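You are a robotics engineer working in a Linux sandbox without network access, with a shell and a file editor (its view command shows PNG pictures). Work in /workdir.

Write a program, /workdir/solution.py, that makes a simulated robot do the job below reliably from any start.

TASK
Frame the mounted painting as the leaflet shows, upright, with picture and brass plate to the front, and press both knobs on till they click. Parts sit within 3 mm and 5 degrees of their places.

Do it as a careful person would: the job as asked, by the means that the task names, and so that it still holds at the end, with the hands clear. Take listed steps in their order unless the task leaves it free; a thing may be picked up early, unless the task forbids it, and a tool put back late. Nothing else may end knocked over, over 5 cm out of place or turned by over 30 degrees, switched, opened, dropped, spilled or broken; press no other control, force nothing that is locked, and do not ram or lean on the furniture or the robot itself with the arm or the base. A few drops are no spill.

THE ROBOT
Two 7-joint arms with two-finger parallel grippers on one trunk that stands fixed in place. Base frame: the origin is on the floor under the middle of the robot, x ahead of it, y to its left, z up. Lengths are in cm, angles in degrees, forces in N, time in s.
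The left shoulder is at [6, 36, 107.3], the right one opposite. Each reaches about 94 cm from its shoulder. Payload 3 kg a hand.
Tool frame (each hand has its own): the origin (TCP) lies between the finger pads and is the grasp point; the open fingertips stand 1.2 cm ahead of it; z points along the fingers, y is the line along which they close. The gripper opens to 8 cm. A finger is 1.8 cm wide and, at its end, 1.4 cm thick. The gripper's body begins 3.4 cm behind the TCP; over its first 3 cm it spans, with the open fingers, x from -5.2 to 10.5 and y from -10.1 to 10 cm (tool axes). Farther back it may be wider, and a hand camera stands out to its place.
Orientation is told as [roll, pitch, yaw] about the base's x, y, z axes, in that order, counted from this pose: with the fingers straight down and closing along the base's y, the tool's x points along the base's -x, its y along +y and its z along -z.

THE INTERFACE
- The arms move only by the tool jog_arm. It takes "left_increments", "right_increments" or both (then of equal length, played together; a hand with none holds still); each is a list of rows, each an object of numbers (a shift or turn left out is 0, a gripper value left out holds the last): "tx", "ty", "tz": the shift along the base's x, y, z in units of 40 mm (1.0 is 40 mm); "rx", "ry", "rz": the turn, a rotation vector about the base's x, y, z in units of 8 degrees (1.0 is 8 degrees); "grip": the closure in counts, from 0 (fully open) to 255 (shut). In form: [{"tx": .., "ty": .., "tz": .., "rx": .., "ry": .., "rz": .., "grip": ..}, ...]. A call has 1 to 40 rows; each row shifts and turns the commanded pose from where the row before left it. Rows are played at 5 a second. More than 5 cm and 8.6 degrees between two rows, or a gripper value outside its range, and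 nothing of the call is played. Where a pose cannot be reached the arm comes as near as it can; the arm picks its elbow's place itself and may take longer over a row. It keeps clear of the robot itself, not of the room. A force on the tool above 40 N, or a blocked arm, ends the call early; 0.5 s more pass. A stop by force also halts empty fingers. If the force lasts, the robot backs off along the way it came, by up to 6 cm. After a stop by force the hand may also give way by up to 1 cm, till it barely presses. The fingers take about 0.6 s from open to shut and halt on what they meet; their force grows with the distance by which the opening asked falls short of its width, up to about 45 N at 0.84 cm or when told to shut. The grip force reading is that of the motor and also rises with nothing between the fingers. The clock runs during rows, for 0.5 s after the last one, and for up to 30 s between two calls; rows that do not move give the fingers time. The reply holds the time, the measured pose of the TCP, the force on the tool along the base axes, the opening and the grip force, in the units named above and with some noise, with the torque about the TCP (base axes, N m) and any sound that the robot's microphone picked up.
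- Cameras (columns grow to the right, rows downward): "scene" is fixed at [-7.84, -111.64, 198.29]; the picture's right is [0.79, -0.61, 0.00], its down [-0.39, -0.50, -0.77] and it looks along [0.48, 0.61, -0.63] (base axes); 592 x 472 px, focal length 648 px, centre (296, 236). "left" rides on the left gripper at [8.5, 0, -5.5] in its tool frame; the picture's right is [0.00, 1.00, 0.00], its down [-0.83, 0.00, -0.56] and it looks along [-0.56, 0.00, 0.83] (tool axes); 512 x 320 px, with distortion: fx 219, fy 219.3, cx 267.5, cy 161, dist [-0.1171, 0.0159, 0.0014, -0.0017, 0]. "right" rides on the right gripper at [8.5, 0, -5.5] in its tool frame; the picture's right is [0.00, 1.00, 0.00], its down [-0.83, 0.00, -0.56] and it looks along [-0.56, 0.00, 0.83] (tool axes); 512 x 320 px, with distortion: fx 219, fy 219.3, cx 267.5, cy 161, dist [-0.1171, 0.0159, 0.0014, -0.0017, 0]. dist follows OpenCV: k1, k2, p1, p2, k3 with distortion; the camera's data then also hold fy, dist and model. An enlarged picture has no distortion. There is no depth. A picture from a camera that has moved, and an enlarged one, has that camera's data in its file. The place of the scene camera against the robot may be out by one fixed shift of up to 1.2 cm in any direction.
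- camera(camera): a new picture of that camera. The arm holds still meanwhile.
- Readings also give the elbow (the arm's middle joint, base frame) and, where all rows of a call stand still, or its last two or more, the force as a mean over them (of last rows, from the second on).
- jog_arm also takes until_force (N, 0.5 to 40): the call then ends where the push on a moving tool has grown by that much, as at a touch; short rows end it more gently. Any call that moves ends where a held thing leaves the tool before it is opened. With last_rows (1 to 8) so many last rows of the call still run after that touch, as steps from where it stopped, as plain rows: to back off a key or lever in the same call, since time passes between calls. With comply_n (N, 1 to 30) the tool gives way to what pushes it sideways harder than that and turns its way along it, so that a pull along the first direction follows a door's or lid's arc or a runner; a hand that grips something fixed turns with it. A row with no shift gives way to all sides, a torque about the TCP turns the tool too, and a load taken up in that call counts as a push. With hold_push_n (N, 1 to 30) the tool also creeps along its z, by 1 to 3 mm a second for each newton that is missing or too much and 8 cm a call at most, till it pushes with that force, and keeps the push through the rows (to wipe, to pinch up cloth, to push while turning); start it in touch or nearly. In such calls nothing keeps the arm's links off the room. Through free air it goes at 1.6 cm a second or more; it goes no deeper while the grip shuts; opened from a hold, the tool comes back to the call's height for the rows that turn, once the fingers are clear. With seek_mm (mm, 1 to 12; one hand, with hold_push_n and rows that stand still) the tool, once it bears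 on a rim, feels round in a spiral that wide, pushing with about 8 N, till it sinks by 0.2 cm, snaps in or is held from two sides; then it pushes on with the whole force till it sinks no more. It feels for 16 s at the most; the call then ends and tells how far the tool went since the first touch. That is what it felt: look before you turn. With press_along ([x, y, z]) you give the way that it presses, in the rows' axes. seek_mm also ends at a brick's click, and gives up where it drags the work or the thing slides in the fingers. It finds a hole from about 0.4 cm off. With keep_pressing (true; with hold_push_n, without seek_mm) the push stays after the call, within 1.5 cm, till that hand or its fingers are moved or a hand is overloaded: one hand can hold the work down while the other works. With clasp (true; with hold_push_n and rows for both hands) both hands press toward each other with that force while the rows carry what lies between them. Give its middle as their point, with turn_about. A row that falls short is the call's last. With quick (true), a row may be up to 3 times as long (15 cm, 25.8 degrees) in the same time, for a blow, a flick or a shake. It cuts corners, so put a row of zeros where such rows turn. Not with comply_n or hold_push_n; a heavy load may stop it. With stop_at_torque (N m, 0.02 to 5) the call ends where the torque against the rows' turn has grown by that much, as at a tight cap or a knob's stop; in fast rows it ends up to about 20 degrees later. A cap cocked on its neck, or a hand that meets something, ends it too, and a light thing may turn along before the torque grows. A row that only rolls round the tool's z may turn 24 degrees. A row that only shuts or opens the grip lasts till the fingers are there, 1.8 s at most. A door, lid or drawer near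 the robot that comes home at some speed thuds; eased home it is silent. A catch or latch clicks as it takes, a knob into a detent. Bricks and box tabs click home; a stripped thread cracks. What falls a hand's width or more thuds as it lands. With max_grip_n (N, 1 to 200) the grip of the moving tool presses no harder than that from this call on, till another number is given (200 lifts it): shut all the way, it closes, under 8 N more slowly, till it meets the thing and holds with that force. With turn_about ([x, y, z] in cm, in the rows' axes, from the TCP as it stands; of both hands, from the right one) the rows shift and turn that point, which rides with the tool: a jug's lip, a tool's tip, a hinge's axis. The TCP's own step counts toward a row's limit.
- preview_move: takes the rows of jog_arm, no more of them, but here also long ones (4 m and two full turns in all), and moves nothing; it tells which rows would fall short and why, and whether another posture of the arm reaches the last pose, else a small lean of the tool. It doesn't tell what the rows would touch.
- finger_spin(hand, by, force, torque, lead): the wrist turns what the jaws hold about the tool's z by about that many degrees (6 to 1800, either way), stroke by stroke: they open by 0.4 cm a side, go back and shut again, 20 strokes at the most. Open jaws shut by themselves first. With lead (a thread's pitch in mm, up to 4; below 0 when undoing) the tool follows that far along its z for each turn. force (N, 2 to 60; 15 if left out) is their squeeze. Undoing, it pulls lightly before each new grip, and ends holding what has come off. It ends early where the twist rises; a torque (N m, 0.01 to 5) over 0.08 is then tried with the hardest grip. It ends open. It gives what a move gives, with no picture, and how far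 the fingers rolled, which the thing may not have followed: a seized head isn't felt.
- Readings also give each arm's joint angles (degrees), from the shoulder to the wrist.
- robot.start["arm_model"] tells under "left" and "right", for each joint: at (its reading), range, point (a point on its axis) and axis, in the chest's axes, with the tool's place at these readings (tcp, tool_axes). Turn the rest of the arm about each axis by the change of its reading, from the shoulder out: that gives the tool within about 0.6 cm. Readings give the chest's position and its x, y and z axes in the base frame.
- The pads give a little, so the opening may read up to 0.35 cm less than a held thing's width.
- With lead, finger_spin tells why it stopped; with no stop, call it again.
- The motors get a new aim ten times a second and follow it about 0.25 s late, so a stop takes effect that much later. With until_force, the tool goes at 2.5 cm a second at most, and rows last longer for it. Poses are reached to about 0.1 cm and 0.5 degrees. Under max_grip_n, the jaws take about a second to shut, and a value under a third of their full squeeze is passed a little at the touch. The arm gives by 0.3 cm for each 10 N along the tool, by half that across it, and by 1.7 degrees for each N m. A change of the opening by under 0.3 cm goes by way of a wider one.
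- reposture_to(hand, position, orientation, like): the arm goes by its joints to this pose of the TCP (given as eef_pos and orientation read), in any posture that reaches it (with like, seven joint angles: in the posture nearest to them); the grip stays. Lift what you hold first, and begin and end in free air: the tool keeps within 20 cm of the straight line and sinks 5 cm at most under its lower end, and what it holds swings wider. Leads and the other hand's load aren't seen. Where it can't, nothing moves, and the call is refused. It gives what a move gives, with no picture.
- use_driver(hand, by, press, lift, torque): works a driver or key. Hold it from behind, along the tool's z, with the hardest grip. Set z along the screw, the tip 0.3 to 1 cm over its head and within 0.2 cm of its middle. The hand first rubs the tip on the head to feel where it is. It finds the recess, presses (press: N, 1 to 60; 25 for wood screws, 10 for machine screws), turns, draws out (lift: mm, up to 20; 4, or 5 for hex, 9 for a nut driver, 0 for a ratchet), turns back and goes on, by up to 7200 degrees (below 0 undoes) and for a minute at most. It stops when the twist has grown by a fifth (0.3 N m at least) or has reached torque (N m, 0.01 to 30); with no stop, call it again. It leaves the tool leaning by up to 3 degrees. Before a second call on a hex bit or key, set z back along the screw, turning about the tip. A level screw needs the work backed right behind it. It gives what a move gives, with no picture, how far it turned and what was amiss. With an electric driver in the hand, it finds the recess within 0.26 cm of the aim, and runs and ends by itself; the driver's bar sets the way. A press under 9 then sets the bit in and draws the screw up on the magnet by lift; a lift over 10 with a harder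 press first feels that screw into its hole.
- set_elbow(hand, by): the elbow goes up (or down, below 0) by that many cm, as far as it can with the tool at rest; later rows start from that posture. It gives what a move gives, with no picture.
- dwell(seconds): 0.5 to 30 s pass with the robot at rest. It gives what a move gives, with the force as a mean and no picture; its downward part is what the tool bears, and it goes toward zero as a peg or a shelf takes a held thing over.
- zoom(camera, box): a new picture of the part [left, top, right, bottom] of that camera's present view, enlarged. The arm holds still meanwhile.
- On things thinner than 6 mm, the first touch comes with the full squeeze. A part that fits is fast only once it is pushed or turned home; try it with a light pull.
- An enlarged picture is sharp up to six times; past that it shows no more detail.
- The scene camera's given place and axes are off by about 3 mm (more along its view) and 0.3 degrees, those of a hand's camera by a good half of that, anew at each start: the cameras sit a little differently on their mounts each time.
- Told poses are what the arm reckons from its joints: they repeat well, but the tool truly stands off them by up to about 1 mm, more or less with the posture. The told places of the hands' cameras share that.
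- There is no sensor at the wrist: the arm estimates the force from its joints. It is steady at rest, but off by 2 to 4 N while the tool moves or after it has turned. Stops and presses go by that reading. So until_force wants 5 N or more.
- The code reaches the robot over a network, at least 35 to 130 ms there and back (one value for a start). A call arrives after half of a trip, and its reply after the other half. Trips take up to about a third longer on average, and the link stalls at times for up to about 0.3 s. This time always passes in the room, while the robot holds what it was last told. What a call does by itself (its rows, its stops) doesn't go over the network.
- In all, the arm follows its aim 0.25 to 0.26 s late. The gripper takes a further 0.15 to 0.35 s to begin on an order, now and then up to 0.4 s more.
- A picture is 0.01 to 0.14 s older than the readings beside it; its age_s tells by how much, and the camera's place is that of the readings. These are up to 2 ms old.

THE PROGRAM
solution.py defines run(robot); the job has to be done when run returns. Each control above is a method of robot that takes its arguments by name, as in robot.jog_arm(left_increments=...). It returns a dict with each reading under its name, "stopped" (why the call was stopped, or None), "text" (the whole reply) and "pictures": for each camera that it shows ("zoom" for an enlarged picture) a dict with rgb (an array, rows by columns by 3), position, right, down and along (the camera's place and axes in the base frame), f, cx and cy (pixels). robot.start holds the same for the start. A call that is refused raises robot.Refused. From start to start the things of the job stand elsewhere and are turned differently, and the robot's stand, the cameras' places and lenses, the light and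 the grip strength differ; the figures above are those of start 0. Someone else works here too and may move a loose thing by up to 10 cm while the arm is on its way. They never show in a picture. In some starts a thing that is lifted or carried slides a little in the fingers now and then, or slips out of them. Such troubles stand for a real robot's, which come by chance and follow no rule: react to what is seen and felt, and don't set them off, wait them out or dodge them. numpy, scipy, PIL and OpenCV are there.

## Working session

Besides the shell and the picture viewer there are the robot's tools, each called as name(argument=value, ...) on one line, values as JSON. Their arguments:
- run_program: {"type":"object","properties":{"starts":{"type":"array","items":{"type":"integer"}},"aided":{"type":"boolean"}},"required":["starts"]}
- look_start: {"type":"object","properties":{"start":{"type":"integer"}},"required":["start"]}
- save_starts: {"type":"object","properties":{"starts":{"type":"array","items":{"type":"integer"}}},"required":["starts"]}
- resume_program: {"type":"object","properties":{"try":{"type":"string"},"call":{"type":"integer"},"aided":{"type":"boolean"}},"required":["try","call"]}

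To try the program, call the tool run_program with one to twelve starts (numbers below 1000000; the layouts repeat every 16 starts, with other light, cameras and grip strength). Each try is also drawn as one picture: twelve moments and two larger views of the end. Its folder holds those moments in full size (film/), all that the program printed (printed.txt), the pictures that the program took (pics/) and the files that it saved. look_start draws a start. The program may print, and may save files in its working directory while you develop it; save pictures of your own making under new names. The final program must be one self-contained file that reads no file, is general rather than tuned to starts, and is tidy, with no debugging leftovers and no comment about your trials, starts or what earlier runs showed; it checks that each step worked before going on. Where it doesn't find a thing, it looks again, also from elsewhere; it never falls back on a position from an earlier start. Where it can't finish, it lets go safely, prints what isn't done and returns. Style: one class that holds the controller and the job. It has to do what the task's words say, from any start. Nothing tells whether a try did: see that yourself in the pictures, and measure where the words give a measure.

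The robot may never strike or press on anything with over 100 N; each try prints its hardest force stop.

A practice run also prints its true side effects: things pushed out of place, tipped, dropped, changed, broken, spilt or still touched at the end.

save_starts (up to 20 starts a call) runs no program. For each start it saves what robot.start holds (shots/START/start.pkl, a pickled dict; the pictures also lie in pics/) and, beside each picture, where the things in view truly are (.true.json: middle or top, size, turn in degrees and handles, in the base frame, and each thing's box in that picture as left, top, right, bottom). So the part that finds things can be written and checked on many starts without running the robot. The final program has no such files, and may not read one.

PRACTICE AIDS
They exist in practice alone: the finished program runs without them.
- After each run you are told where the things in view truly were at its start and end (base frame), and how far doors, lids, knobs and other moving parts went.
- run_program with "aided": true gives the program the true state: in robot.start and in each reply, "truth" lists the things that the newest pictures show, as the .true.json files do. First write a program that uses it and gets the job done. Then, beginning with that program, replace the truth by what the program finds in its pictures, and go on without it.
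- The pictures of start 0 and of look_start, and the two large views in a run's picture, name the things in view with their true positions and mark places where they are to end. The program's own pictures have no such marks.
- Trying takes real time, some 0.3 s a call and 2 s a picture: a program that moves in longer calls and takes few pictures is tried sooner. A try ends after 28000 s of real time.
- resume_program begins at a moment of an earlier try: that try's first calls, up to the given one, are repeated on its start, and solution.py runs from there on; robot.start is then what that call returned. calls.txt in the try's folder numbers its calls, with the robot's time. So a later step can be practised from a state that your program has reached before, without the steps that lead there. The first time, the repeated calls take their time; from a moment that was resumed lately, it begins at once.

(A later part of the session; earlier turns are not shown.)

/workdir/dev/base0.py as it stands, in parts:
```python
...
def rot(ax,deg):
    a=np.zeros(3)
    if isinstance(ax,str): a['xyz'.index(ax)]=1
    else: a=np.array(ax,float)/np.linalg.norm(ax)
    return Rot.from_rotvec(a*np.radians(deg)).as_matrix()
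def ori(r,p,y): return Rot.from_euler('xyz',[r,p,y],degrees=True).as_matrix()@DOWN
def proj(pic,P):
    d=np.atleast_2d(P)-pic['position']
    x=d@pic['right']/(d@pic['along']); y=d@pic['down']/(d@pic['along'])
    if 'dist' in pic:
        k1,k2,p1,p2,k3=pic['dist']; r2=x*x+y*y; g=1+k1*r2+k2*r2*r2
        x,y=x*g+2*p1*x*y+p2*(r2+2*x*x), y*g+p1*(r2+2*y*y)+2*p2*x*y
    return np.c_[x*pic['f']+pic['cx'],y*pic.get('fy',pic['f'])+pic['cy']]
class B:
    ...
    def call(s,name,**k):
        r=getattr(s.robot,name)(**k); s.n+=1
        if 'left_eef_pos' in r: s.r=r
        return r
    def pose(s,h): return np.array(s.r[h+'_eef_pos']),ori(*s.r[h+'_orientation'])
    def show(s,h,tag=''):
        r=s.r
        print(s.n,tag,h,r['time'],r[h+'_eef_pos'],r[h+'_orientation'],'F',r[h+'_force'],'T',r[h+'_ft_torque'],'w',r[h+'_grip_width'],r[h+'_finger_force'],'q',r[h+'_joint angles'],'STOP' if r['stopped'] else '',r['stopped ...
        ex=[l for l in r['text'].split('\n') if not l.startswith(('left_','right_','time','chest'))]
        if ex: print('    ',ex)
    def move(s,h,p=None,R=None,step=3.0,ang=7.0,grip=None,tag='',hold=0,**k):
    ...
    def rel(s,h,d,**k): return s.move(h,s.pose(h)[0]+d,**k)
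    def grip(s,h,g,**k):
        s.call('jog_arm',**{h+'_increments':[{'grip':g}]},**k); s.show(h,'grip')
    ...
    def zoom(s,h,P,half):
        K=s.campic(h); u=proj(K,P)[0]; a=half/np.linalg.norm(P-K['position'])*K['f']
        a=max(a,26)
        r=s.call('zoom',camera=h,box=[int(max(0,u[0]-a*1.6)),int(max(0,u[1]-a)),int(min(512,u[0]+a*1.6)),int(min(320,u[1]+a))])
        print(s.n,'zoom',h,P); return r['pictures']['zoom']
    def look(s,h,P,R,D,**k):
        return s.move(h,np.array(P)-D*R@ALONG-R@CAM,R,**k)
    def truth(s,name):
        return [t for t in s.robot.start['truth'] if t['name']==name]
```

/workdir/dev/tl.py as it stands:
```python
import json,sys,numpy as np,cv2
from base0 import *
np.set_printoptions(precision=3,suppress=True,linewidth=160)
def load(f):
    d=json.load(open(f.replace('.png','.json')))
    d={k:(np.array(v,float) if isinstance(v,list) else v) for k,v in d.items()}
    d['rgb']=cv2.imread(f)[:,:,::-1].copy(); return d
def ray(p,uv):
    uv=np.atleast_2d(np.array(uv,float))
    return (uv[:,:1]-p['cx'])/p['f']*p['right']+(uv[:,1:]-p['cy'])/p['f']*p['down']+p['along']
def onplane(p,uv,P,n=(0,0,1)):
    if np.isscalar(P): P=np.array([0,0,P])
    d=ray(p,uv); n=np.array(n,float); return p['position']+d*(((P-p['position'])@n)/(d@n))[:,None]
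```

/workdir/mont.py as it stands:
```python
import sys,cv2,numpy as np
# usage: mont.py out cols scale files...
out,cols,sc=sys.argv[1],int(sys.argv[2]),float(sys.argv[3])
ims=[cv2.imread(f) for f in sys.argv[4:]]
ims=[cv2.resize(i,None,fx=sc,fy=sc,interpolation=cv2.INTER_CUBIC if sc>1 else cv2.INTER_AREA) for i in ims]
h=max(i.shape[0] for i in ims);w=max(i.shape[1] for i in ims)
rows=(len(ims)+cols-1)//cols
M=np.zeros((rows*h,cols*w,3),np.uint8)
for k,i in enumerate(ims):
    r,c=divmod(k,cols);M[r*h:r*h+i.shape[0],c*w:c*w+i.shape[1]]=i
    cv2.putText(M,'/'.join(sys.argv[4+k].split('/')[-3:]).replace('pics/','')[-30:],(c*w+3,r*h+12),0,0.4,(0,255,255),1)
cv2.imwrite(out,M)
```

View /tmp/m.png

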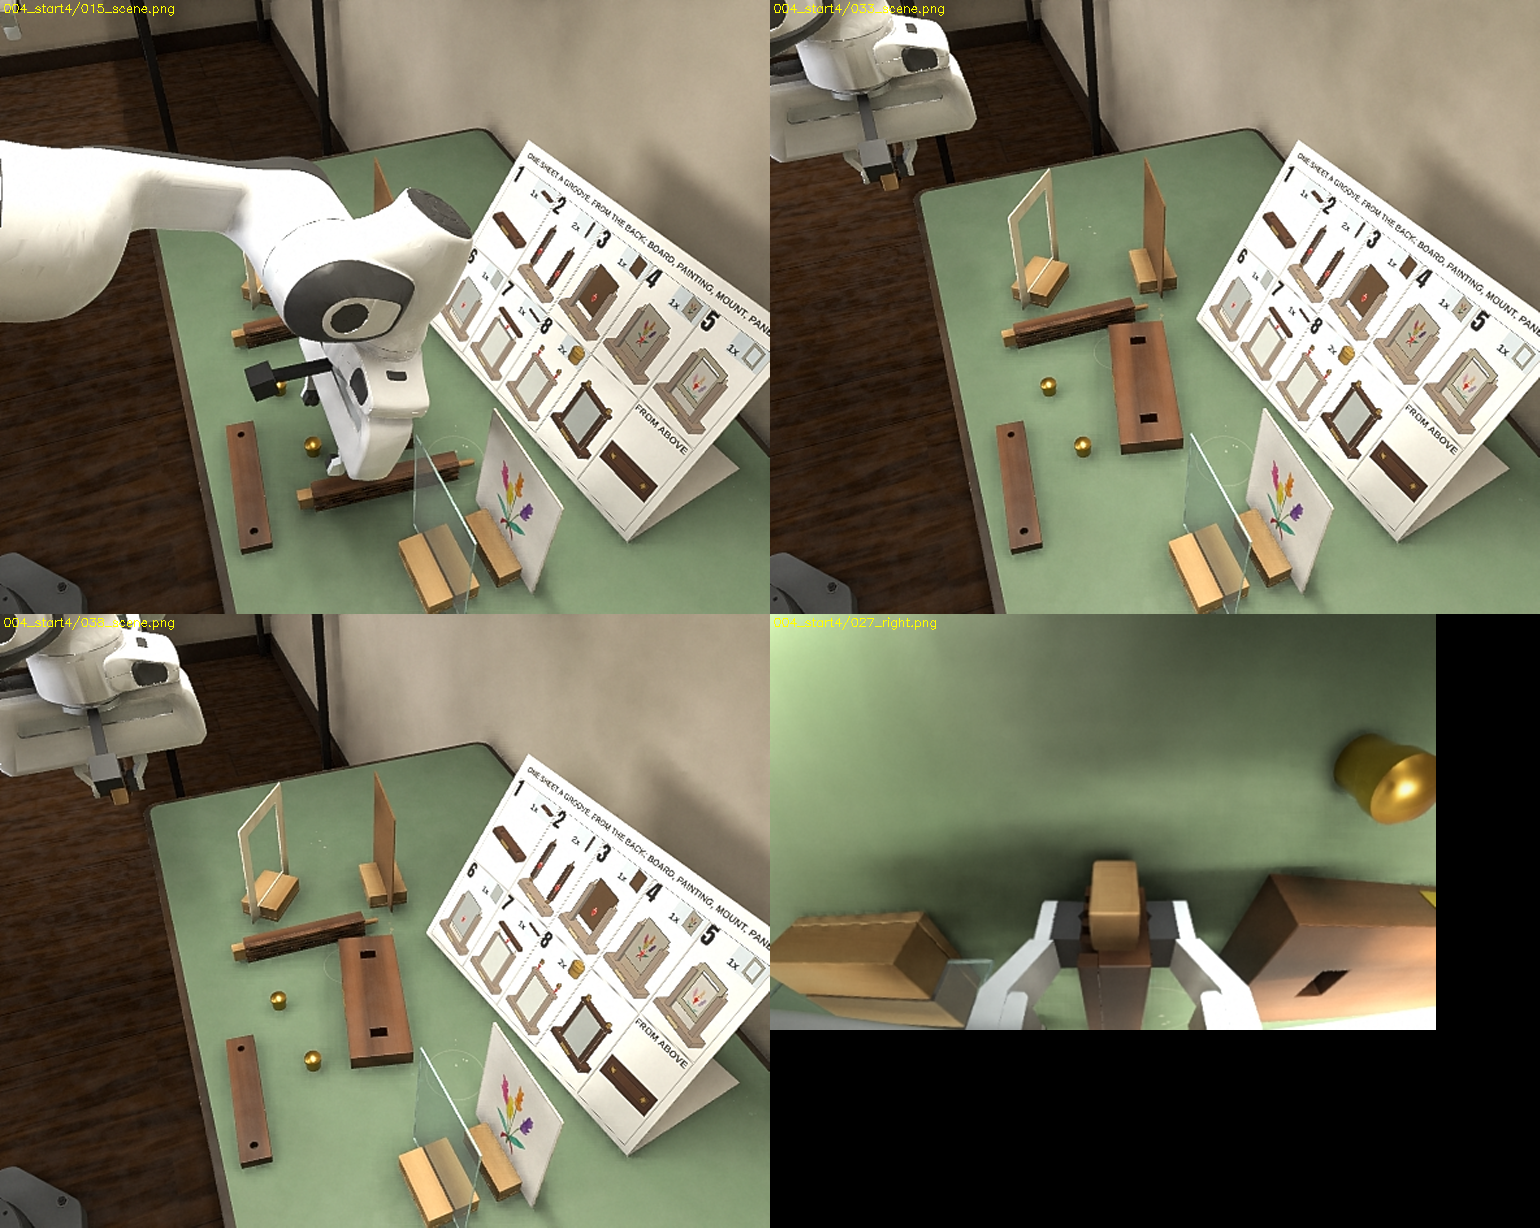

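```bash
cd /workdir/dev; python3 - <<'E'
from tl import *
D='../runs/004_start4/pics/'
def m(n,pts,k,P,nn=(0,0,1)):
    p=load(D+n+'_zoom.png'); return onplane(p,(np.array(pts,float)-[640*(k%3),400*(k//3)])/1.25,P,nn)
C=np.array([54.91,-4.98,110.02])
print('tenon end',m('045',[(264,1355),(354,1355),(354,1497),(264,1497)],9,np.array([0,-2.5,0]),(0,1,0))-C)
print('shoulder',m('045',[(246,1338),(374,1341),(373,1525),(243,1525),(280,1525),(243,1501),(246,1364),(247,1386),(247,1401),(247,1423),(247,1439),(246,1462),(246,1477)],9,np.array([0,-4.4,0]),(0,1,0))-C)
C=np.array([55.07,-5.0,109.99])
print('top',m('037',[(1482,1076),(1661,1076),(1730,1076),(1730,1038),(1728,975),(1728,964),(1727,903),(1727,891),(1727,831),(1727,821)],8,np.array([0,12.3,0]),(0,1,0))-C)
print('dowel',m('037',[(1571,845),(1644,845),(1607,878),(1554,850),(1659,850)],8,np.array([0,14.5,0]),(0,1,0))-C)
print(load(D+'037_zoom.png')['position'])
# leaflet corners, table
p=load(D+'033_scene.png'); f=lambda pts,z:onplane(p,(np.array(pts,float)-[770,0])/1.3,z)
print('leaflet foot',f([(1197,317),(1397,541),(1508,467)],75)); print('table',f([(915,195),(1262,130),(1000,612)],75))
q=load('../shots/12/pics/000_scene.png'); 
def tri(a):
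    A=np.zeros((3,3));b=np.zeros(3)
    for p,uv in a:
        d=ray(p,uv)[0];d/=np.linalg.norm(d);M=np.eye(3)-np.outer(d,d);A+=M;b+=M@p['position']
    return np.linalg.solve(A,b)
P=f([(1197,317)],75)[0];print(onplane(p,(np.array([(1298,141)],float)-[770,0])/1.3,P,(0,1,0)))
for s,pts in {12:[(126,1370),(261,1256)],1:[(590-474,460/1),(640-474,165)],3:[(1712-1422,180),(1793-1422,300)],9:[(771-474,903-756),(851-474,997-756)],10:[(1246-948,915-756)],8:[(295,960-756),(385,1057-756)]}.items():
    q=load(f'../shots/{s}/pics/000_scene.png'); pts=np.array(pts,float)
    if s==12: pts[:,1]-=1134
    print(s,onplane(q,pts/0.8,75).tolist())
E
```

```text
tenon end [[-0.736  2.48  -1.331]
 [ 0.718  2.48  -1.335]
 [ 0.72   2.48   0.958]
 [-0.721  2.48   0.962]]
shoulder [[-1.117  0.58  -1.876]
 [ 1.099  0.58  -1.83 ]
 [ 1.081  0.58   1.348]
 [-1.144  0.58   1.355]
 [-0.511  0.58   1.353]
 [-1.147  0.58   0.944]
 [-1.114  0.58  -1.423]
 [-1.093  0.58  -1.04 ]
 [-1.091  0.58  -0.78 ]
 [-1.089  0.58  -0.399]
 [-1.087  0.58  -0.122]
 [-1.101  0.58   0.274]
 [-1.099  0.58   0.532]]
top [[-1.026 17.3    1.274]
 [ 0.554 17.3    1.274]
 [ 1.164 17.3    1.274]
 [ 1.167 17.3    0.938]
 [ 1.154 17.3    0.376]
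 [ 1.155 17.3    0.277]
 [ 1.15  17.3   -0.272]
 [ 1.151 17.3   -0.381]
 [ 1.156 17.3   -0.926]
 [ 1.157 17.3   -1.017]]
dowel [[-0.21  19.5   -0.351]
 [ 0.341 19.5   -0.351]
 [ 0.061 19.5   -0.098]
 [-0.339 19.5   -0.312]
 [ 0.454 19.5   -0.313]]
[ 55.04  26.27 112.03]
leaflet foot [[ 91.905  -3.78   75.   ]
 [100.309 -45.85   75.   ]
 [119.204 -41.758  75.   ]]
table [[ 54.343  43.175  75.   ]
 [125.019  43.05   75.   ]
 [ 55.055 -38.847  75.   ]]
[[104.823  -3.78  103.204]]
12 [[102.43490275144278, 0.06526492365845371, 75.0], [95.42945551703832, -49.62445753299583, 75.0]]
1 [[79.89131142024435, 36.338447471327065, 75.0], [98.46781471828172, -24.67897473517278, 75.0]]
3 [[94.26598647881298, 5.40966727131601, 75.0], [97.67011668682838, -35.96956797606395, 75.0]]
9 [[97.06068490840707, 13.281324724978006, 75.0], [100.715679024351, -27.34551164098474, 75.0]]
10 [[100.36289877618609, 0.44765790547451445, 75.0]]
8 [[94.20694388213983, 0.2992169266796765, 75.0], [92.62153029313822, -43.410961441483934, 75.0]]
```

```bash
cd /workdir/dev; python3 - <<'E'
import re
t=open('base0.py').read()
t=t.replace("""        ex=[l for l in r['text'].split('\\n') if not l.startswith(('left_','right_','time','chest'))]""","""        ex=[l for l in r['text'].split('\\n') if not l.startswith(('left_','right_','time','chest','left joints','right joints'))]""")
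t=t.replace("""'q',r[h+'_joint angles'],""","""'q',np.round(r[h+'_joint angles']).astype(int).tolist(),""")
t=t.replace("""        return [t for t in s.robot.start['truth'] if t['name']==name]""","""        T=[]
        for c in ('scene','left','right'):
            for t in s.call('camera',camera=c)['truth']:
                if t['name']==name and t not in T: T.append(t)
        print('   TRUTH',[(t['centre'],t['yaw'],t['tilt']) for t in T]); return T""")
open('base0.py','w').write(t)
E
cat > e2.py <<'E'
def run(robot):
    s=B(robot); h='right'
    s.move('left',[55,25,112])
    t=s.truth('frame plinth')[0]; P=np.array(t['centre'])+[0,0,1.2]
    R=ori(0,0,t['yaw']+90)
    s.move(h,P+[0,0,22],R)
    s.move(h,P+[0,0,3]); t=s.truth('frame plinth')[0]
    s.rel(h,[0,0,-2.5],until_force=6,step=0.3)
    r=s.call('jog_arm',right_increments=[{}]*5,hold_push_n=12); s.show(h,'press')
    s.move(h,s.pose(h)[0]+[0,2,0],ori(0,0,0),step=0.5,ang=1.5,hold_push_n=12)
    s.truth('frame plinth')
    s.rel(h,[-2,0,0],step=0.5,hold_push_n=12)
    s.rel(h,[0,0,22]); t=s.truth('frame plinth')[0]; P=np.array(t['centre'])+[0,0,1.2]; u=rot('z',t['yaw'])[:,0]; yaw=t['yaw']+90
    t=min(s.truth('grooved post'),key=lambda t:t['centre'][1]); C=np.array(t['centre']); R=ori(0,0,t['yaw']+90); a=-R[:,0]
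    s.move(h,C+[0,0,22],R); s.move(h,C+[0,0,6],R)
    t=min(s.truth('grooved post'),key=lambda t:t['centre'][1]); C=np.array(t['centre']); R=ori(0,0,t['yaw']+90); a=-R[:,0]
    s.move(h,C+[0,0,6]+3*a,R);s.move(h,C+3*a,R,until_force=10); s.grip(h,255)
    s.rel(h,[0,0,22]); s.truth('grooved post')
    S=P-6.9*u
    s.move(h,[72,-15,100],ori(0,-90,yaw),ang=5); s.truth('grooved post')
    s.move(h,S+[0,0,15],ori(0,-90,yaw))
    s.move('left',[62,15,110],ori(0,0,-60))
    s.look('left',S+[0,0,1],ori(0,-70,-50),26)
    s.zoom('left',S+[0,0,1],3)
    s.call('dwell',seconds=1); s.show(h)
    s.rel(h,[0,0,-3.2],until_force=6,step=0.2); s.zoom('left',S+[0,0,1],3)
    r=s.call('jog_arm',right_increments=[{}]*5,hold_push_n=15,seek_mm=3,press_along=[0,0,-1]); s.show(h,'seek')
    s.zoom('left',S+[0,0,1],3); s.truth('grooved post'); s.truth('frame plinth')
    s.rel(h,[0,0,-1],until_force=25,step=0.1); s.zoom('left',S+[0,0,1],3)
    s.rel(h,[0,0,1.5],step=0.2); s.zoom('left',S+[0,0,1],3); s.truth('frame plinth')
    s.rel(h,[0,0,-2],until_force=15,step=0.2)
    s.grip(h,0); s.rel(h,[-6,0,3]); s.truth('grooved post')
E
cat base0.py e2.py > ../solution.py
```

```text
(no output)
```

run_program(starts=[9], aided=true)

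```text
start 9: the program ran to its end; ended at 67 s after 67 calls; force stops 1, the hardest at 40 N; side effects: fr post1 is still touched; picture: runs/005_start9/film.png
truly, at the start (base frame, cm): frame plinth middle [77.6, -15.4, 76.2], turned -85.0 degrees; grooved post middle [67.5, 1.0, 76.6], turned -97.0 degrees; grooved post middle [75.2, -29.8, 76.6], turned -91.0 degrees; clear pane middle [70.4, -48.6, 84.5], turned -53.0 degrees; window mount middle [69.0, 19.4, 84.5], turned -75.0 degrees; mounted painting middle [83.3, -44.0, 84.5], turned -122.0 degrees; backing board middle [87.5, 7.1, 84.5], turned -95.0 degrees; top rail middle [59.9, -22.8, 75.7], turned -88.0 degrees; brass knob middle [65.5, -11.2, 76.1], turned -83.0 degrees; brass knob middle [65.8, -23.3, 76.1], turned -106.0 degrees; slotted block middle [68.9, 19.4, 76.3], turned -75.0 degrees; slotted block middle [70.6, -48.5, 76.3], turned -53.0 degrees; slotted block middle [83.2, -43.9, 76.3], turned -122.0 degrees
truly, at the end (base frame, cm): frame plinth middle [75.9, -13.5, 76.2], turned -90.0 degrees; grooved post middle [67.5, 1.0, 76.6], turned -97.0 degrees; grooved post middle [65.3, -14.6, 85.1], turned -91.0 degrees; clear pane middle [70.4, -48.6, 84.5], turned -53.0 degrees; window mount middle [69.1, 19.2, 84.5], turned -74.0 degrees; mounted painting middle [83.3, -44.0, 84.5], turned -122.0 degrees; backing board middle [87.5, 7.1, 84.5], turned -95.0 degrees; top rail middle [59.9, -22.8, 75.7], turned -88.0 degrees; brass knob middle [65.5, -11.2, 76.1], turned -83.0 degrees; brass knob middle [65.8, -23.3, 76.1], turned -106.0 degrees; slotted block middle [68.8, 19.3, 76.3], turned -74.0 degrees; slotted block middle [87.4, 7.1, 76.3], turned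 -95.0 degrees; slotted block middle [83.2, -43.9, 76.3], turned -122.0 degrees; slotted block middle [70.6, -48.5, 76.3], turned -53.0 degrees; framing leaflet middle [107.4, -7.5, 88.3], turned -86.0 degrees
nded pose is now the measured one']
43 zoom left [75.9 -6.6 78.4]
44  right 41.0 [72.88, -14.73, 99.19] [0.1, -82.7, -0.6] F [0.3, 1.9, -1.5] T [0.04, -0.05, -0.11] w 2.16 41.3 q [-46, 58, 73, 122, -164, 65, 119]  
     ['stops so far: 1, the hardest at 40 N']
45 move right 43.4 [72.92, -14.62, 97.95] [-2.5, -82.1, 1.5] F [0.0, -0.4, -0.6] T [0.16, 0.06, 0.18] w 2.16 41.1 q [-45, 59, 72, 122, -164, 66, 119]  
     ['right hand out of reach, approached as far as the arm can: row 9 (row 9: joint 5, 7 at its end (1 is at the shoulder); short by 0.4 cm and 1.0 degrees)', 'stops so far: 1, the hardest at 40 N']
46 zoom left [75.9 -6.6 78.4]
47 seek right 56.0 [72.89, -14.53, 96.87] [-4.6, -81.5, 3.5] F [0.1, 0.3, -0.5] T [0.06, 0.04, 0.19] w 2.16 40.9 q [-44, 59, 71, 121, -164, 66, 119]  
     ['right hand out of reach, approached as far as the arm can: row 5 (row 5: joint 5, 7 at its end (1 is at the shoulder); short by 0.0 cm and 0.0 degrees)', 'stops so far: 1, the hardest at 40 N']
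48 zoom left [75.9 -6.6 78.4]
   TRUTH [([67.5, 1.0, 76.6], -97.0, 90), ([72.5, -14.6, 93.9], -91.0, 9)]
   TRUTH [([75.9, -13.5, 76.2], -90.0, 0)]
55 move right 58.6 [72.91, -14.48, 96.33] [-4.0, -81.2, 2.6] F [-0.3, 0.1, -0.3] T [0.05, -0.03, -0.09] w 2.16 40.6 q [-44, 60, 70, 121, -164, 67, 119]  
     ['right hand out of reach, approached as far as the arm can: row 8 (row 8: joint 5, 7 at its end (1 is at the shoulder); short by 0.3 cm and 1.0 degrees)', 'stops so far: 1, the hardest at 40 N']
56 zoom left [75.9 -6.6 78.4]
57 move right 60.8 [72.88, -14.53, 97.8] [-4.1, -81.2, 2.7] F [0.7, 0.7, -2.0] T [0.05, -0.1, -0.28] w 2.16 40.8 q [-45, 58, 72, 121, -163, 66, 118]  
     ['stops so far: 1, the hardest at 40 N']
58 zoom left [75.9 -6.6 78.4]
   TRUTH [([75.9, -13.5, 76.2], -90.0, 0)]
62 move right 63.6 [72.89, -14.5, 95.87] [-5.8, -80.6, 4.4] F [0.3, -0.8, 1.7] T [-0.07, 0.23, 0.25] w 2.16 41.2 q [-43, 59, 70, 121, -164, 66, 119]  
     ['stops so far: 1, the hardest at 40 N']
63 grip right 65.0 [72.89, -14.51, 95.87] [-5.8, -80.6, 4.4] F [0.3, -0.9, 2.3] T [-0.08, 0.22, 0.26] w 7.99 0.0 q [-43, 59, 70, 121, -164, 66, 119]  
     ['stops so far: 1, the hardest at 40 N']
64 move right 66.3 [66.87, -14.52, 98.82] [-5.8, -80.6, 4.4] F [-0.6, -0.1, 1.0] T [0.03, 0.11, 0.14] w 7.99 0.0 q [-51, 56, 78, 133, -160, 71, 119]  
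     ['stops so far: 1, the hardest at 40 N']
   TRUTH [([67.5, 1.0, 76.6], -97.0, 90), ([65.3, -14.7, 85.1], -91.0, 29), ([65.3, -14.6, 85.1], -91.0, 29)]
```

```bash
cd /workdir; head -48 runs/005_start9/printed.txt | cut -c1-250
```

```text
1 move left 1.8 [54.96, 25.07, 112.03] [-0.1, 0.1, 0.0] F [-0.9, 0.2, 0.7] T [-0.09, -0.07, -0.01] w 7.99 0.0 q [14, -10, -2, 122, 0, 68, 13]  
   TRUTH [([77.6, -15.4, 76.2], -85.0, 0)]
5 move right 4.1 [77.58, -15.37, 99.45] [-0.1, 0.1, 4.9] F [-1.5, 0.1, 2.4] T [-0.04, 0.01, -0.24] w 7.99 0.1 q [12, 41, 6, 70, -4, 70, 13]  
6 move right 6.1 [77.62, -15.36, 80.48] [-0.1, 0.0, 4.9] F [-0.8, 0.0, 3.2] T [0.26, -0.09, -0.11] w 7.99 0.0 q [13, 55, 5, 74, -5, 52, 14]  
   TRUTH [([77.6, -15.4, 76.2], -85.0, 0)]
10 move right 8.6 [77.63, -15.39, 78.6] [0.0, 0.0, 4.9] F [-0.7, -0.4, 0.2] T [-0.05, -0.15, 0.08] w 7.99 0.2 q [13, 57, 5, 73, -5, 50, 14] STOP stopped in row 9 (right hand): the force on the tool changed by as much as was asked; the commanded pose 
     ["stopped in row 9 (right hand): the force on the tool changed by as much as was asked; the commanded pose now lies on the row's line, as far along as the tool got"]
11 press right 10.2 [77.66, -15.35, 78.6] [0.0, 0.0, 5.0] F [-6.5, -2.7, 11.8] T [0.0, -0.08, 0.05] w 7.97 0.0 q [13, 57, 5, 73, -5, 50, 14]  
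12 move right 11.5 [77.83, -13.47, 78.61] [0.0, -0.1, 0.4] F [1.7, -6.4, 10.1] T [-0.04, 0.07, 0.11] w 7.99 0.0 q [15, 59, 4, 70, -4, 52, 19]  
   TRUTH [([77.8, -13.6, 76.2], -90.0, 0)]
16 move right 13.1 [76.0, -13.34, 78.61] [0.0, -0.4, 0.0] F [7.0, -0.1, 13.0] T [-0.32, 0.37, -0.04] w 7.99 0.1 q [15, 55, 4, 77, -4, 48, 20]  
17 move right 15.2 [75.54, -13.38, 99.54] [0.2, 0.2, 0.0] F [0.7, -0.9, -1.5] T [-0.12, -0.07, -0.04] w 7.99 0.0 q [15, 37, 5, 75, -3, 68, 19]  
   TRUTH [([75.9, -13.5, 76.2], -90.0, 0)]
   TRUTH [([67.5, 1.0, 76.6], -97.0, 90), ([75.2, -29.8, 76.6], -91.0, 90)]
24 move right 17.6 [75.25, -29.85, 98.73] [-0.3, -0.2, -1.2] F [0.4, 1.3, -0.3] T [-0.37, 0.13, -0.2] w 7.99 0.0 q [4, 30, 2, 88, -1, 61, 7]  
25 move right 19.3 [75.14, -29.77, 82.49] [0.1, -0.2, -0.7] F [0.4, 0.5, 0.5] T [-0.18, 0.07, -0.02] w 7.99 0.2 q [4, 43, 2, 92, -1, 45, 7]  
   TRUTH [([67.5, 1.0, 76.6], -97.0, 90), ([75.2, -29.8, 76.6], -91.0, 90)]
29 move right 20.5 [78.21, -29.82, 82.61] [0.3, 0.4, -1.2] F [-0.5, 0.6, -1.0] T [-0.17, -0.02, -0.12] w 7.99 0.1 q [4, 49, 2, 82, -1, 50, 6]  
30 move right 23.4 [78.27, -29.91, 76.6] [-0.4, 0.1, -1.2] F [0.5, 0.4, 0.7] T [-0.06, 0.05, -0.06] w 7.99 0.1 q [4, 55, 1, 79, -2, 45, 7]  
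31 grip right 24.8 [78.25, -29.83, 76.61] [-0.4, -0.3, -0.7] F [1.0, 0.2, -0.4] T [0.04, 0.15, -0.18] w 2.16 41.0 q [4, 55, 1, 80, -2, 45, 7]  
32 move right 26.9 [78.23, -29.86, 98.52] [-0.4, -0.2, -0.7] F [1.1, 0.4, -1.9] T [-0.21, 0.05, -0.07] w 2.16 40.5 q [4, 36, 1, 79, -1, 65, 6]  
   TRUTH [([67.5, 1.0, 76.6], -97.0, 90), ([75.2, -29.8, 98.5], -91.0, 90), ([75.2, -29.8, 98.6], -91.0, 90), ([75.2, -29.8, 98.6], -91.0, 90)]
36 move right 33.0 [72.4, -16.06, 100.04] [1.2, -82.3, -1.1] F [1.3, 2.9, -1.3] T [0.27, 0.03, -0.18] w 2.16 41.2 q [-50, 57, 75, 124, -164, 63, 119]  
     ['right hand out of reach, approached as far as the arm can: row 17 (row 17: joint 5, 7 at its end (1 is at the shoulder); short by 0.4 cm and 3.0 degrees)']
   TRUTH [([67.5, 1.0, 76.6], -97.0, 90), ([72.0, -16.0, 97.1], -90.0, 8), ([72.0, -16.1, 97.1], -90.0, 8), ([72.0, -16.1, 97.0], -90.0, 8)]
40 move right 34.0 [72.9, -14.73, 99.17] [0.1, -82.7, -0.6] F [1.5, 1.2, -1.5] T [0.13, -0.04, -0.22] w 2.16 41.1 q [-46, 58, 73, 122, -164, 65, 119]  
     ['right hand out of reach, approached as far as the arm can: row 1 (row 1: joint 5, 7 at its end (1 is at the shoulder); short by 0.9 cm and 1.0 degrees)']
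41 move left 36.3 [61.98, 14.92, 110.09] [0.1, 0.2, -60.1] F [-0.5, 2.2, 3.6] T [0.07, -0.17, 0.11] w 7.99 0.0 q [19, 8, 2, 104, 0, 68, -39]  
42 move left 39.4 [64.62, 7.36, 81.44] [1.5, -61.9, -52.1] F [-1.1, 0.5, 2.7] T [0.45, 0.03, 0.35] w 7.99 0.1 q [3, 38, 20, 114, 138, 31, -170] STOP stopped in row 12 (left hand): the force on the tool passed its limit at 40 N (the readings are from 
     ['stops so far: 1, the hardest at 40 N', 'stopped in row 12 (left hand): the force on the tool passed its limit at 40 N (the readings are from after the stop); the commanded pose is now the measured one']
43 zoom left [75.9 -6.6 78.4]
44  right 41.0 [72.88, -14.73, 99.19] [0.1, -82.7, -0.6] F [0.3, 1.9, -1.5] T [0.04, -0.05, -0.11] w 2.16 41.3 q [-46, 58, 73, 122, -164, 65, 119]  
     ['stops so far: 1, the hardest at 40 N']
45 move right 43.4 [72.92, -14.62, 97.95] [-2.5, -82.1, 1.5] F [0.0, -0.4, -0.6] T [0.16, 0.06, 0.18] w 2.16 41.1 q [-45, 59, 72, 122, -164, 66, 119]  
     ['right hand out of reach, approached as far as the arm can: row 9 (row 9: joint 5, 7 at its end (1 is at the shoulder); short by 0.4 cm and 1.0 degrees)', 'stops so far: 1, the hardest at 40 N']
46 zoom left [75.9 -6.6 78.4]
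47 seek right 56.0 [72.89, -14.53, 96.87] [-4.6, -81.5, 3.5] F [0.1, 0.3, -0.5] T [0.06, 0.04, 0.19] w 2.16 40.9 q [-44, 59, 71, 121, -164, 66, 119]  
     ['right hand out of reach, approached as far as the arm can: row 5 (row 5: joint 5, 7 at its end (1 is at the shoulder); short by 0.0 cm and 0.0 degrees)', 'stops so far: 1, the hardest at 40 N']
48 zoom left [75.9 -6.6 78.4]
   TRUTH [([67.5, 1.0, 76.6], -97.0, 90), ([72.5, -14.6, 93.9], -91.0, 9)]
   TRUTH [([75.9, -13.5, 76.2], -90.0, 0)]
55 move right 58.6 [72.91, -14.48, 96.33] [-4.0, -81.2, 2.6] F [-0.3, 0.1, -0.3] T [0.05, -0.03, -0.09] w 2.16 40.6 q [-44, 60, 70, 121, -164, 67, 119]  
     ['right hand out of reach, approached as far as the arm can: row 8 (row 8: joint 5, 7 at its end (1 is at the shoulder); short by 0.3 cm and 1.0 degrees)', 'stops so far: 1, the hardest at 40 N']
56 zoom left [75.9 -6.6 78.4]
57 move right 60.8 [72.88, -14.53, 97.8] [-4.1, -81.2, 2.7] F [0.7, 0.7, -2.0] T [0.05, -0.1, -0.28] w 2.16 40.8 q [-45, 58, 72, 121, -163, 66, 118]  
     ['stops so far: 1, the hardest at 40 N']
58 zoom left [75.9 -6.6 78.4]
   TRUTH [([75.9, -13.5, 76.2], -90.0, 0)]
```

```bash
cd /workdir/dev; cat > e3.py <<'E'
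def run(robot):
    s=B(robot); h='right'
    s.move('left',[50,35,120],ori(0,0,-90))
    s.move(h,[52,-18,108],ori(0,0,0))
    s.move('left',[52,22,108],ori(0,-45,-90))
    out=[]
    for yaw in (0,90,180):
        if yaw==180: 
            t=time.time(); r=s.call('reposture_to',hand=h,position=[52,-18,108],orientation=[0,0,180]); s.show(h,'rep')
        else: s.move(h,[52,-18,108],ori(0,0,yaw))
        r=s.call('zoom',camera='left',box=[130,40,400,210]); out.append((r['pictures']['zoom'],{k:v for k,v in s.r.items() if k!='pictures'}))
        if yaw==0: s.grip(h,255)
        if yaw==90: s.grip(h,160)
    r=s.call('zoom',camera='left',box=[220,40,320,110]); out.append((r['pictures']['zoom'],{k:v for k,v in s.r.items() if k!='pictures'}))
    r=s.call('camera',camera='left'); out.append((r['pictures']['left'],{k:v for k,v in s.r.items() if k!='pictures'})); print(list(r))
    r=s.call('camera',camera='scene'); out.append((r['pictures']['scene'],{k:v for k,v in s.r.items() if k!='pictures'}))
    pickle.dump(out,open('hand.pkl','wb'))
    r=s.call('preview_move',right_increments=[{'tx':10}]); print(r)
    r=s.call('preview_move',right_increments=[{'tx':1}]); print(r)
    r=s.call('reposture_to',hand=h,position=[52,-30,108],orientation=[0,0,0],like=[30,0,-25,125,0,55,5]); s.show(h,'rep')
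    s.rel(h,[0,0,1]); s.rel(h,[0,0,-10]);s.rel(h,[10,0,0])
    try: s.call('reposture_to',hand=h,position=[95,-30,108],orientation=[0,0,0])
    except robot.Refused as e: print('refused',e)
    try: s.call('reposture_to',hand=h,position=[52,15,108],orientation=[0,0,0]); s.show(h)
    except robot.Refused as e: print('refused',e)
    s.move(h,[52,22,108],ori(0,0,0))
E
cat base0.py e3.py > ../solution.py
```

```text
(no output)
```

run_program(starts=[5])

```text
start 5: the program ran to its end; ended at 29 s after 23 calls; force stops 1, the hardest at 50 N; side effects: none; picture: runs/006_start5/film.png
truly, at the start (base frame, cm): frame plinth middle [80.0, -16.2, 76.2], turned -81.0 degrees; grooved post middle [75.9, -0.7, 76.6], turned -90.0 degrees; grooved post middle [69.5, -34.0, 76.6], turned -110.0 degrees; clear pane middle [82.1, -56.3, 84.5], turned -61.0 degrees; window mount middle [76.6, 24.7, 84.5], turned -116.0 degrees; mounted painting middle [87.6, -42.7, 84.5], turned -108.0 degrees; backing board middle [86.5, 7.3, 84.5], turned -88.0 degrees; top rail middle [60.2, -13.2, 75.7], turned -98.0 degrees; brass knob middle [67.1, -13.0, 76.1], turned -73.0 degrees; brass knob middle [67.5, -21.1, 76.1], turned -71.0 degrees; slotted block middle [76.4, 24.8, 76.3], turned -116.0 degrees; slotted block middle [87.5, -42.7, 76.3], turned -108.0 degrees; slotted block middle [86.3, 7.3, 76.3], turned -88.0 degrees; slotted block middle [82.2, -56.2, 76.3], turned -61.0 degrees
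truly, at the end (base frame, cm): frame plinth middle [80.0, -16.2, 76.2], turned -81.0 degrees; grooved post middle [75.9, -0.7, 76.6], turned -90.0 degrees; grooved post middle [69.5, -34.0, 76.6], turned -110.0 degrees; clear pane middle [82.1, -56.3, 84.5], turned -61.0 degrees; window mount middle [76.6, 24.7, 84.5], turned -116.0 degrees; mounted painting middle [87.6, -42.7, 84.5], turned -108.0 degrees; backing board middle [86.5, 7.3, 84.5], turned -88.0 degrees; top rail middle [60.2, -13.2, 75.7], turned -98.0 degrees; brass knob middle [67.1, -13.0, 76.1], turned -73.0 degrees; brass knob middle [67.5, -21.1, 76.1], turned -71.0 degrees; slotted block middle [76.4, 24.8, 76.3], turned -116.0 degrees; slotted block middle [86.3, 7.3, 76.3], turned -88.0 degrees
24, -0.28] w 8.02 0.2 q [19, -12, -15, 136, 49, 62, -112]  
4 move right 7.8 [51.97, -17.99, 107.99] [0.0, 0.0, 0.0] F [-0.4, -2.8, 0.9] T [0.19, -0.05, -0.05] w 8.02 0.1 q [8, -10, 13, 128, 2, 62, 20]  
6 grip right 9.2 [51.97, -17.99, 107.99] [0.0, 0.0, 0.0] F [0.0, -2.8, 0.4] T [0.21, 0.01, 0.0] w 0.0 21.5 q [8, -10, 13, 128, 2, 62, 20]  
7 move right 12.3 [52.04, -17.96, 108.0] [0.1, 0.1, 90.2] F [2.6, -4.4, -6.1] T [0.36, 0.39, -0.2] w 0.0 22.0 q [15, -9, 6, 128, 1, 62, -70]  
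9 grip right 13.5 [52.03, -17.97, 108.0] [0.1, 0.1, 90.1] F [3.3, -4.7, -5.7] T [0.44, 0.41, -0.29] w 3.0 0.1 q [15, -9, 6, 128, 1, 62, -70]  
10 rep right 16.3 [51.95, -18.0, 107.98] [-0.2, -0.1, 180.0] F [-0.5, -5.4, -7.1] T [0.51, 0.26, -0.29] w 3.0 0.0 q [43, -10, -21, 128, -4, 62, -156]  
['stopped', 'text', 'taken', 'pictures']
{'stopped': None, 'text': 'right hand would fall short: row 1 (row 1: the arm is stretched; short by 10.6 cm and 0.0 degrees; no clear posture reaches the last pose from here)', 'right hand would fall short': 'row 1 (row 1: the arm is stretched; short by 10.6 cm and 0.0 degrees; no clear posture reaches the last pose from here)', 'pictures': {}}
{'stopped': None, 'text': 'every row is in reach', 'every row is in reach': '', 'pictures': {}}
17 rep right 21.2 [52.05, -30.04, 108.04] [0.1, 0.0, -0.1] F [1.3, -2.0, 1.7] T [0.03, 0.25, 0.07] w 3.0 0.0 q [24, -15, -15, 133, -4, 61, 11]  
18 move right 22.0 [51.97, -30.03, 108.99] [0.1, 0.0, 0.0] F [0.1, -1.1, 1.9] T [0.1, 0.17, -0.11] w 3.0 0.0 q [23, -16, -15, 132, -4, 63, 11]  
19 move right 23.3 [52.02, -29.95, 99.06] [0.1, 0.0, 0.0] F [-0.3, -1.5, 0.0] T [0.11, -0.09, -0.08] w 3.0 0.1 q [23, -8, -16, 141, -3, 47, 10]  
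20 move right 24.7 [62.05, -29.98, 99.03] [0.1, 0.1, 0.0] F [0.1, -1.9, 0.3] T [-0.06, 0.01, -0.06] w 3.0 0.1 q [22, 8, -16, 121, 3, 51, 4]  
refused it found no way there; nothing moved
refused it found no way there; nothing moved
21 move right 28.7 [54.35, 13.67, 106.42] [2.0, 0.6, -1.4] F [-0.1, -2.1, 0.9] T [0.06, 0.04, -0.03] w 3.0 0.0 q [46, 26, -1, 84, 2, 69, 46] STOP stopped in row 17 (left hand): the force on the tool passed its limit at 50 N (the readings are from after the stop) (hand on the other arm); the commanded pose is now the measured one
     ['stops so far: 1, the hardest at 50 N', 'stopped in row 17 (left hand): the force on the tool passed its limit at 50 N (the readings are from after the stop) (hand on the other arm); the commanded pose is now the measured one']
```

```bash
cd /workdir/dev; cat > geo.py <<'E'
"""Frames a painting with two arms: plinth, posts, four sheets, rail and knobs."""
import itertools
from types import SimpleNamespace

import cv2
import numpy as np
from scipy import ndimage
from scipy.spatial.transform import Rotation

# Lengths are in cm and angles in degrees. A pose is a 4 x 4 matrix; a box is a
# pair (pose of its middle, half sizes).
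HANDS = ("left", "right")
OTHER = {"left": "right", "right": "left"}
SIDE = {"left": 1, "right": -1}
X, Y, Z = np.eye(3)


def shift(x=0.0, y=0.0, z=0.0):
    pose = np.eye(4)
    pose[:3, 3] = x if np.ndim(x) else (x, y, z)
    return pose


def turn(axis, degrees):
    pose = np.eye(4)
    pose[:3, :3] = Rotation.from_rotvec(np.asarray(axis) * degrees, degrees=True).as_matrix()
    return pose


def placed(x, y, z, yaw=0.0):
    return shift(x, y, z) @ turn(Z, yaw)


def inverse(pose):
    back = np.eye(4)
    back[:3, :3] = pose[:3, :3].T
    back[:3, 3] = -pose[:3, :3].T @ pose[:3, 3]
    return back


def apply(pose, points):
    return np.asarray(points, float) @ pose[:3, :3].T + pose[:3, 3]


def unit(v):
    return v / np.maximum(np.linalg.norm(v, axis=-1, keepdims=True), 1e-9)


def difference(a, b):
    """Shift and turn (rotation vector, base axes) that lead from pose a to pose b."""
    spin = Rotation.from_matrix(b[:3, :3] @ a[:3, :3].T).as_rotvec(degrees=True)
    return b[:3, 3] - a[:3, 3], spin


def distance(a, b):
    return tuple(float(np.linalg.norm(d)) for d in difference(a, b))


def between(a, b, share):
    step, spin = difference(a, b)
    pose = turn(spin, share) @ a
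    pose[:3, 3] = a[:3, 3] + step * share
    return pose


def yaw_of(pose):
    return float(np.degrees(np.arctan2(pose[1, 0], pose[0, 0])))


def box(low, high):
    low, high = np.array(low, float), np.array(high, float)
    return shift((low + high) / 2), np.abs(high - low) / 2


def moved(pose, boxes):
    return [(pose @ middle, half) for middle, half in boxes]


def stacked(boxes):
    return np.array([b[0] for b in boxes]), np.array([b[1] for b in boxes])


def gaps(poses_a, halves_a, poses_b, halves_b):
    """For pairs of boxes, a lower bound of their distance (below 0: they overlap)."""
    ra, rb = poses_a[:, :3, :3], poses_b[:, :3, :3]
    r = np.einsum("nki,nkj->nij", ra, rb)
    t = np.einsum("nki,nk->ni", ra, poses_b[:, :3, 3] - poses_a[:, :3, 3])
    size = np.abs(r)
    out_a = np.abs(t) - halves_a - np.einsum("nij,nj->ni", size, halves_b)
    out_b = np.abs(np.einsum("nij,ni->nj", r, t)) - halves_b - np.einsum("nij,ni->nj", size, halves_a)
    gap = np.maximum(out_a.max(1), out_b.max(1))
    for out in (out_a, out_b):
        gap = np.where(gap > 0, np.maximum(gap, np.linalg.norm(np.maximum(out, 0), axis=1)), gap)
    for i, j in itertools.product(range(3), repeat=2):
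        i1, i2, j1, j2 = (i + 1) % 3, (i + 2) % 3, (j + 1) % 3, (j + 2) % 3
        length = np.sqrt(np.maximum(1 - r[:, i, j] ** 2, 1e-9))
        apart = (np.abs(t[:, i2] * r[:, i1, j] - t[:, i1] * r[:, i2, j])
                 - halves_a[:, i1] * size[:, i2, j] - halves_a[:, i2] * size[:, i1, j]
                 - halves_b[:, j1] * size[:, i, j2] - halves_b[:, j2] * size[:, i, j1])
        gap = np.where(length > 0.05, np.maximum(gap, apart / length), gap)
    return gap


def clearance(poses, halves, obstacles, far=8.0):
    """Least gap to the obstacles for each of N sets of boxes (poses: N x B x 4 x 4)."""
    least = np.full(len(poses), far)
    if obstacles:
        others, other_halves = stacked(obstacles)
        local = np.einsum("oki,nbok->nboi", others[:, :3, :3], poses[:, :, None, :3, 3] - others[:, :3, 3])
        outside = np.linalg.norm(np.maximum(np.abs(local) - other_halves, 0), axis=-1)
        n, b, o = np.nonzero(outside - np.linalg.norm(halves, axis=1)[:, None] < far)
        if len(n):
            np.minimum.at(least, n, gaps(poses[n, b], halves[b], others[o], other_halves[o]))
    return least


def box_clearance(frames, boxes, obstacles):
    """Least gap to the obstacles of a rigid set of boxes at each of the frames."""
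    middles, halves = stacked(boxes)
    return clearance(np.array(frames)[:, None] @ middles, halves, obstacles)


# ---------------------------------------------------------------- the robot

DOWN = turn(Y, 180)
CAMERA = shift(8.5, 0, -5.5) @ turn(Y, -34.1) @ turn(Z, 90)
PALM = [box((-2.6, -10.3, -6.0), (2.6, 10.3, -3.4)), box((-3.2, -10.3, -10.5), (3.2, 10.3, -6.0)),
        box((6.6, -1.8, -8.2), (11.2, 1.8, -3.3)), box((3, -1, -11.5), (8, 1, -6)),
        box((-5.3, -2.5, -8.5), (-2, 2.5, -3.4)), box((-4.5, -4.5, -16), (4.5, 4.5, -10.5))]


def finger_boxes(opening):
    half = opening / 2
    return [box((-0.95, side * a, low), (0.95, side * b, high)) for side in (1, -1)
            for a, b, low, high in ((half, half + 1.45, -0.9, 1.2), (half + 0.3, half + 2.7, -3.4, -0.9))]


def tool_pose(position, orientation):
    pose = shift(np.array(position))
    pose[:3, :3] = Rotation.from_euler("xyz", orientation, degrees=True).as_matrix() @ DOWN[:3, :3]
    return pose


def arm_chain(reading, hand):
    """The arm's joint axes and link boxes in the base frame, at the model's joint angles."""
    model = reading["arm_model"][hand]
    chest = shift(np.array(reading["chest position"]))
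    chest[:3, :3] = np.array(reading["chest axes"]).T
    points, axes = apply(chest, model["point"]), unit(np.array(model["axis"]) @ chest[:3, :3].T)
    tool = shift(np.array(model["tcp"]))
    tool[:3, :3] = Rotation.from_matrix(np.array(model["tool_axes"]).T).as_matrix()
    tool = chest @ tool

    def frame(origin, z, y):
        pose = shift(origin)
        y = unit(y - z * (y @ z))
        pose[:3, :3] = np.c_[np.cross(y, z), y, z]
        return pose

    reach = tool[:3, 2]
    upper = frame(points[1], unit(points[3] - points[1]), axes[3])
    fore = frame(points[4], axes[4] * np.sign(axes[4] @ (points[3] - points[4])), axes[5])
    wrist = frame(points[4], reach, np.cross(reach, tool[:3, 3] - points[4]))
    links = [(2, upper, box((-7, -10, 8), (7, 10, 39))),
             (4, fore, box((-6, -6, 16), (6, 6, 42))),
             (4, fore, box((-5, -13, -5), (5, 13, 18))),
             (5, wrist, box((-5, -5, -5), (13.3, 5, 6))),
             (6, tool @ turn(Z, 45), box((-3, -9, -16), (3, 9, -11)))]
    return SimpleNamespace(at=np.array(model["at"]), limits=np.array(model["range"]), points=points, axes=axes,
                           tool=tool, links=[(j, pose @ b[0], b[1]) for j, pose, b in links])


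def forward(chain, angles):
    """For N postures: how each of the seven links has moved (N x 7 x 4 x 4)."""
    change = np.radians(np.atleast_2d(angles) - chain.at)
    skew = np.cross(np.eye(3)[None], chain.axes[:, None])
    spins = np.eye(3) + np.sin(change)[..., None, None] * skew + (1 - np.cos(change))[..., None, None] * (skew @ skew)
    frames = np.zeros(change.shape + (4, 4))
    frames[..., :3, :3], frames[..., 3, 3] = spins, 1
    frames[..., :3, 3] = chain.points - (spins @ chain.points[..., None])[..., 0]
    for j in range(1, 7):
        frames[:, j] = frames[:, j - 1] @ frames[:, j]
    return frames


def arm_boxes(chain, angles, carried):
    """For N postures: the poses and half sizes of the arm's boxes and of those that the tool carries."""
    frames = forward(chain, angles)
    links = chain.links + [(6, chain.tool @ middle, half) for middle, half in carried]
    return (frames[:, [link[0] for link in links]] @ np.array([link[1] for link in links]),
            np.array([link[2] for link in links]))
E
cat > tl2.py <<'E'
import json,sys,pickle,numpy as np,cv2
np.set_printoptions(precision=3,suppress=True,linewidth=160)
from base0 import proj
from tl import load
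import itertools
def drawboxes(im,pic,boxes,col=(255,255,0),sc=1):
    for P,h in boxes:
        c=np.array(list(itertools.product((-1,1),repeat=3)))*h; c=c@P[:3,:3].T+P[:3,3]
        if ((c-pic['position'])@pic['along']).min()<1: continue
        u=(proj(pic,c)*sc).astype(int)
        for i in range(8):
            for b in (1,2,4):
                if not i&b: cv2.line(im,tuple(u[i]),tuple(u[i|b]),col,1,cv2.LINE_AA)
E
python3 - <<'E'
from geo import *; from tl2 import *
import glob
out=pickle.load(open(glob.glob('../runs/006_start5/**/hand.pkl',recursive=True)[0],'rb'))
st=pickle.load(open('../shots/5/start.pkl','rb'))
ch=arm_chain(st,'right'); ims=[]
for k,(pic,r) in enumerate(out):
    q=r['right_joint angles']; T=forward(ch,q)[0,6]@ch.tool
    print(distance(T,tool_pose(r['right_eef_pos'],r['right_orientation'])))
    P,H=arm_boxes(ch,q,PALM+finger_boxes(r['right_grip_width']))
    im=cv2.resize(pic['rgb'][:,:,::-1],None,fx=1.25,fy=1.25); drawboxes(im,pic,zip(P[0],H),(255,0,255),1.25); cv2.imwrite(f'/tmp/h{k}.png',im)
E
python3 ../mont.py /tmp/m.png 3 1 /tmp/h[0-5].png
```

```text
(0.04309445054296944, 0.0727183630682289)
(0.04889057552840434, 0.07744044419428263)
(0.04818775893755225, 0.0816914024073182)
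(0.04818775893755225, 0.0816914024073182)
(0.04818775893755225, 0.0816914024073182)
(0.04818775893755225, 0.0816914024073182)
```

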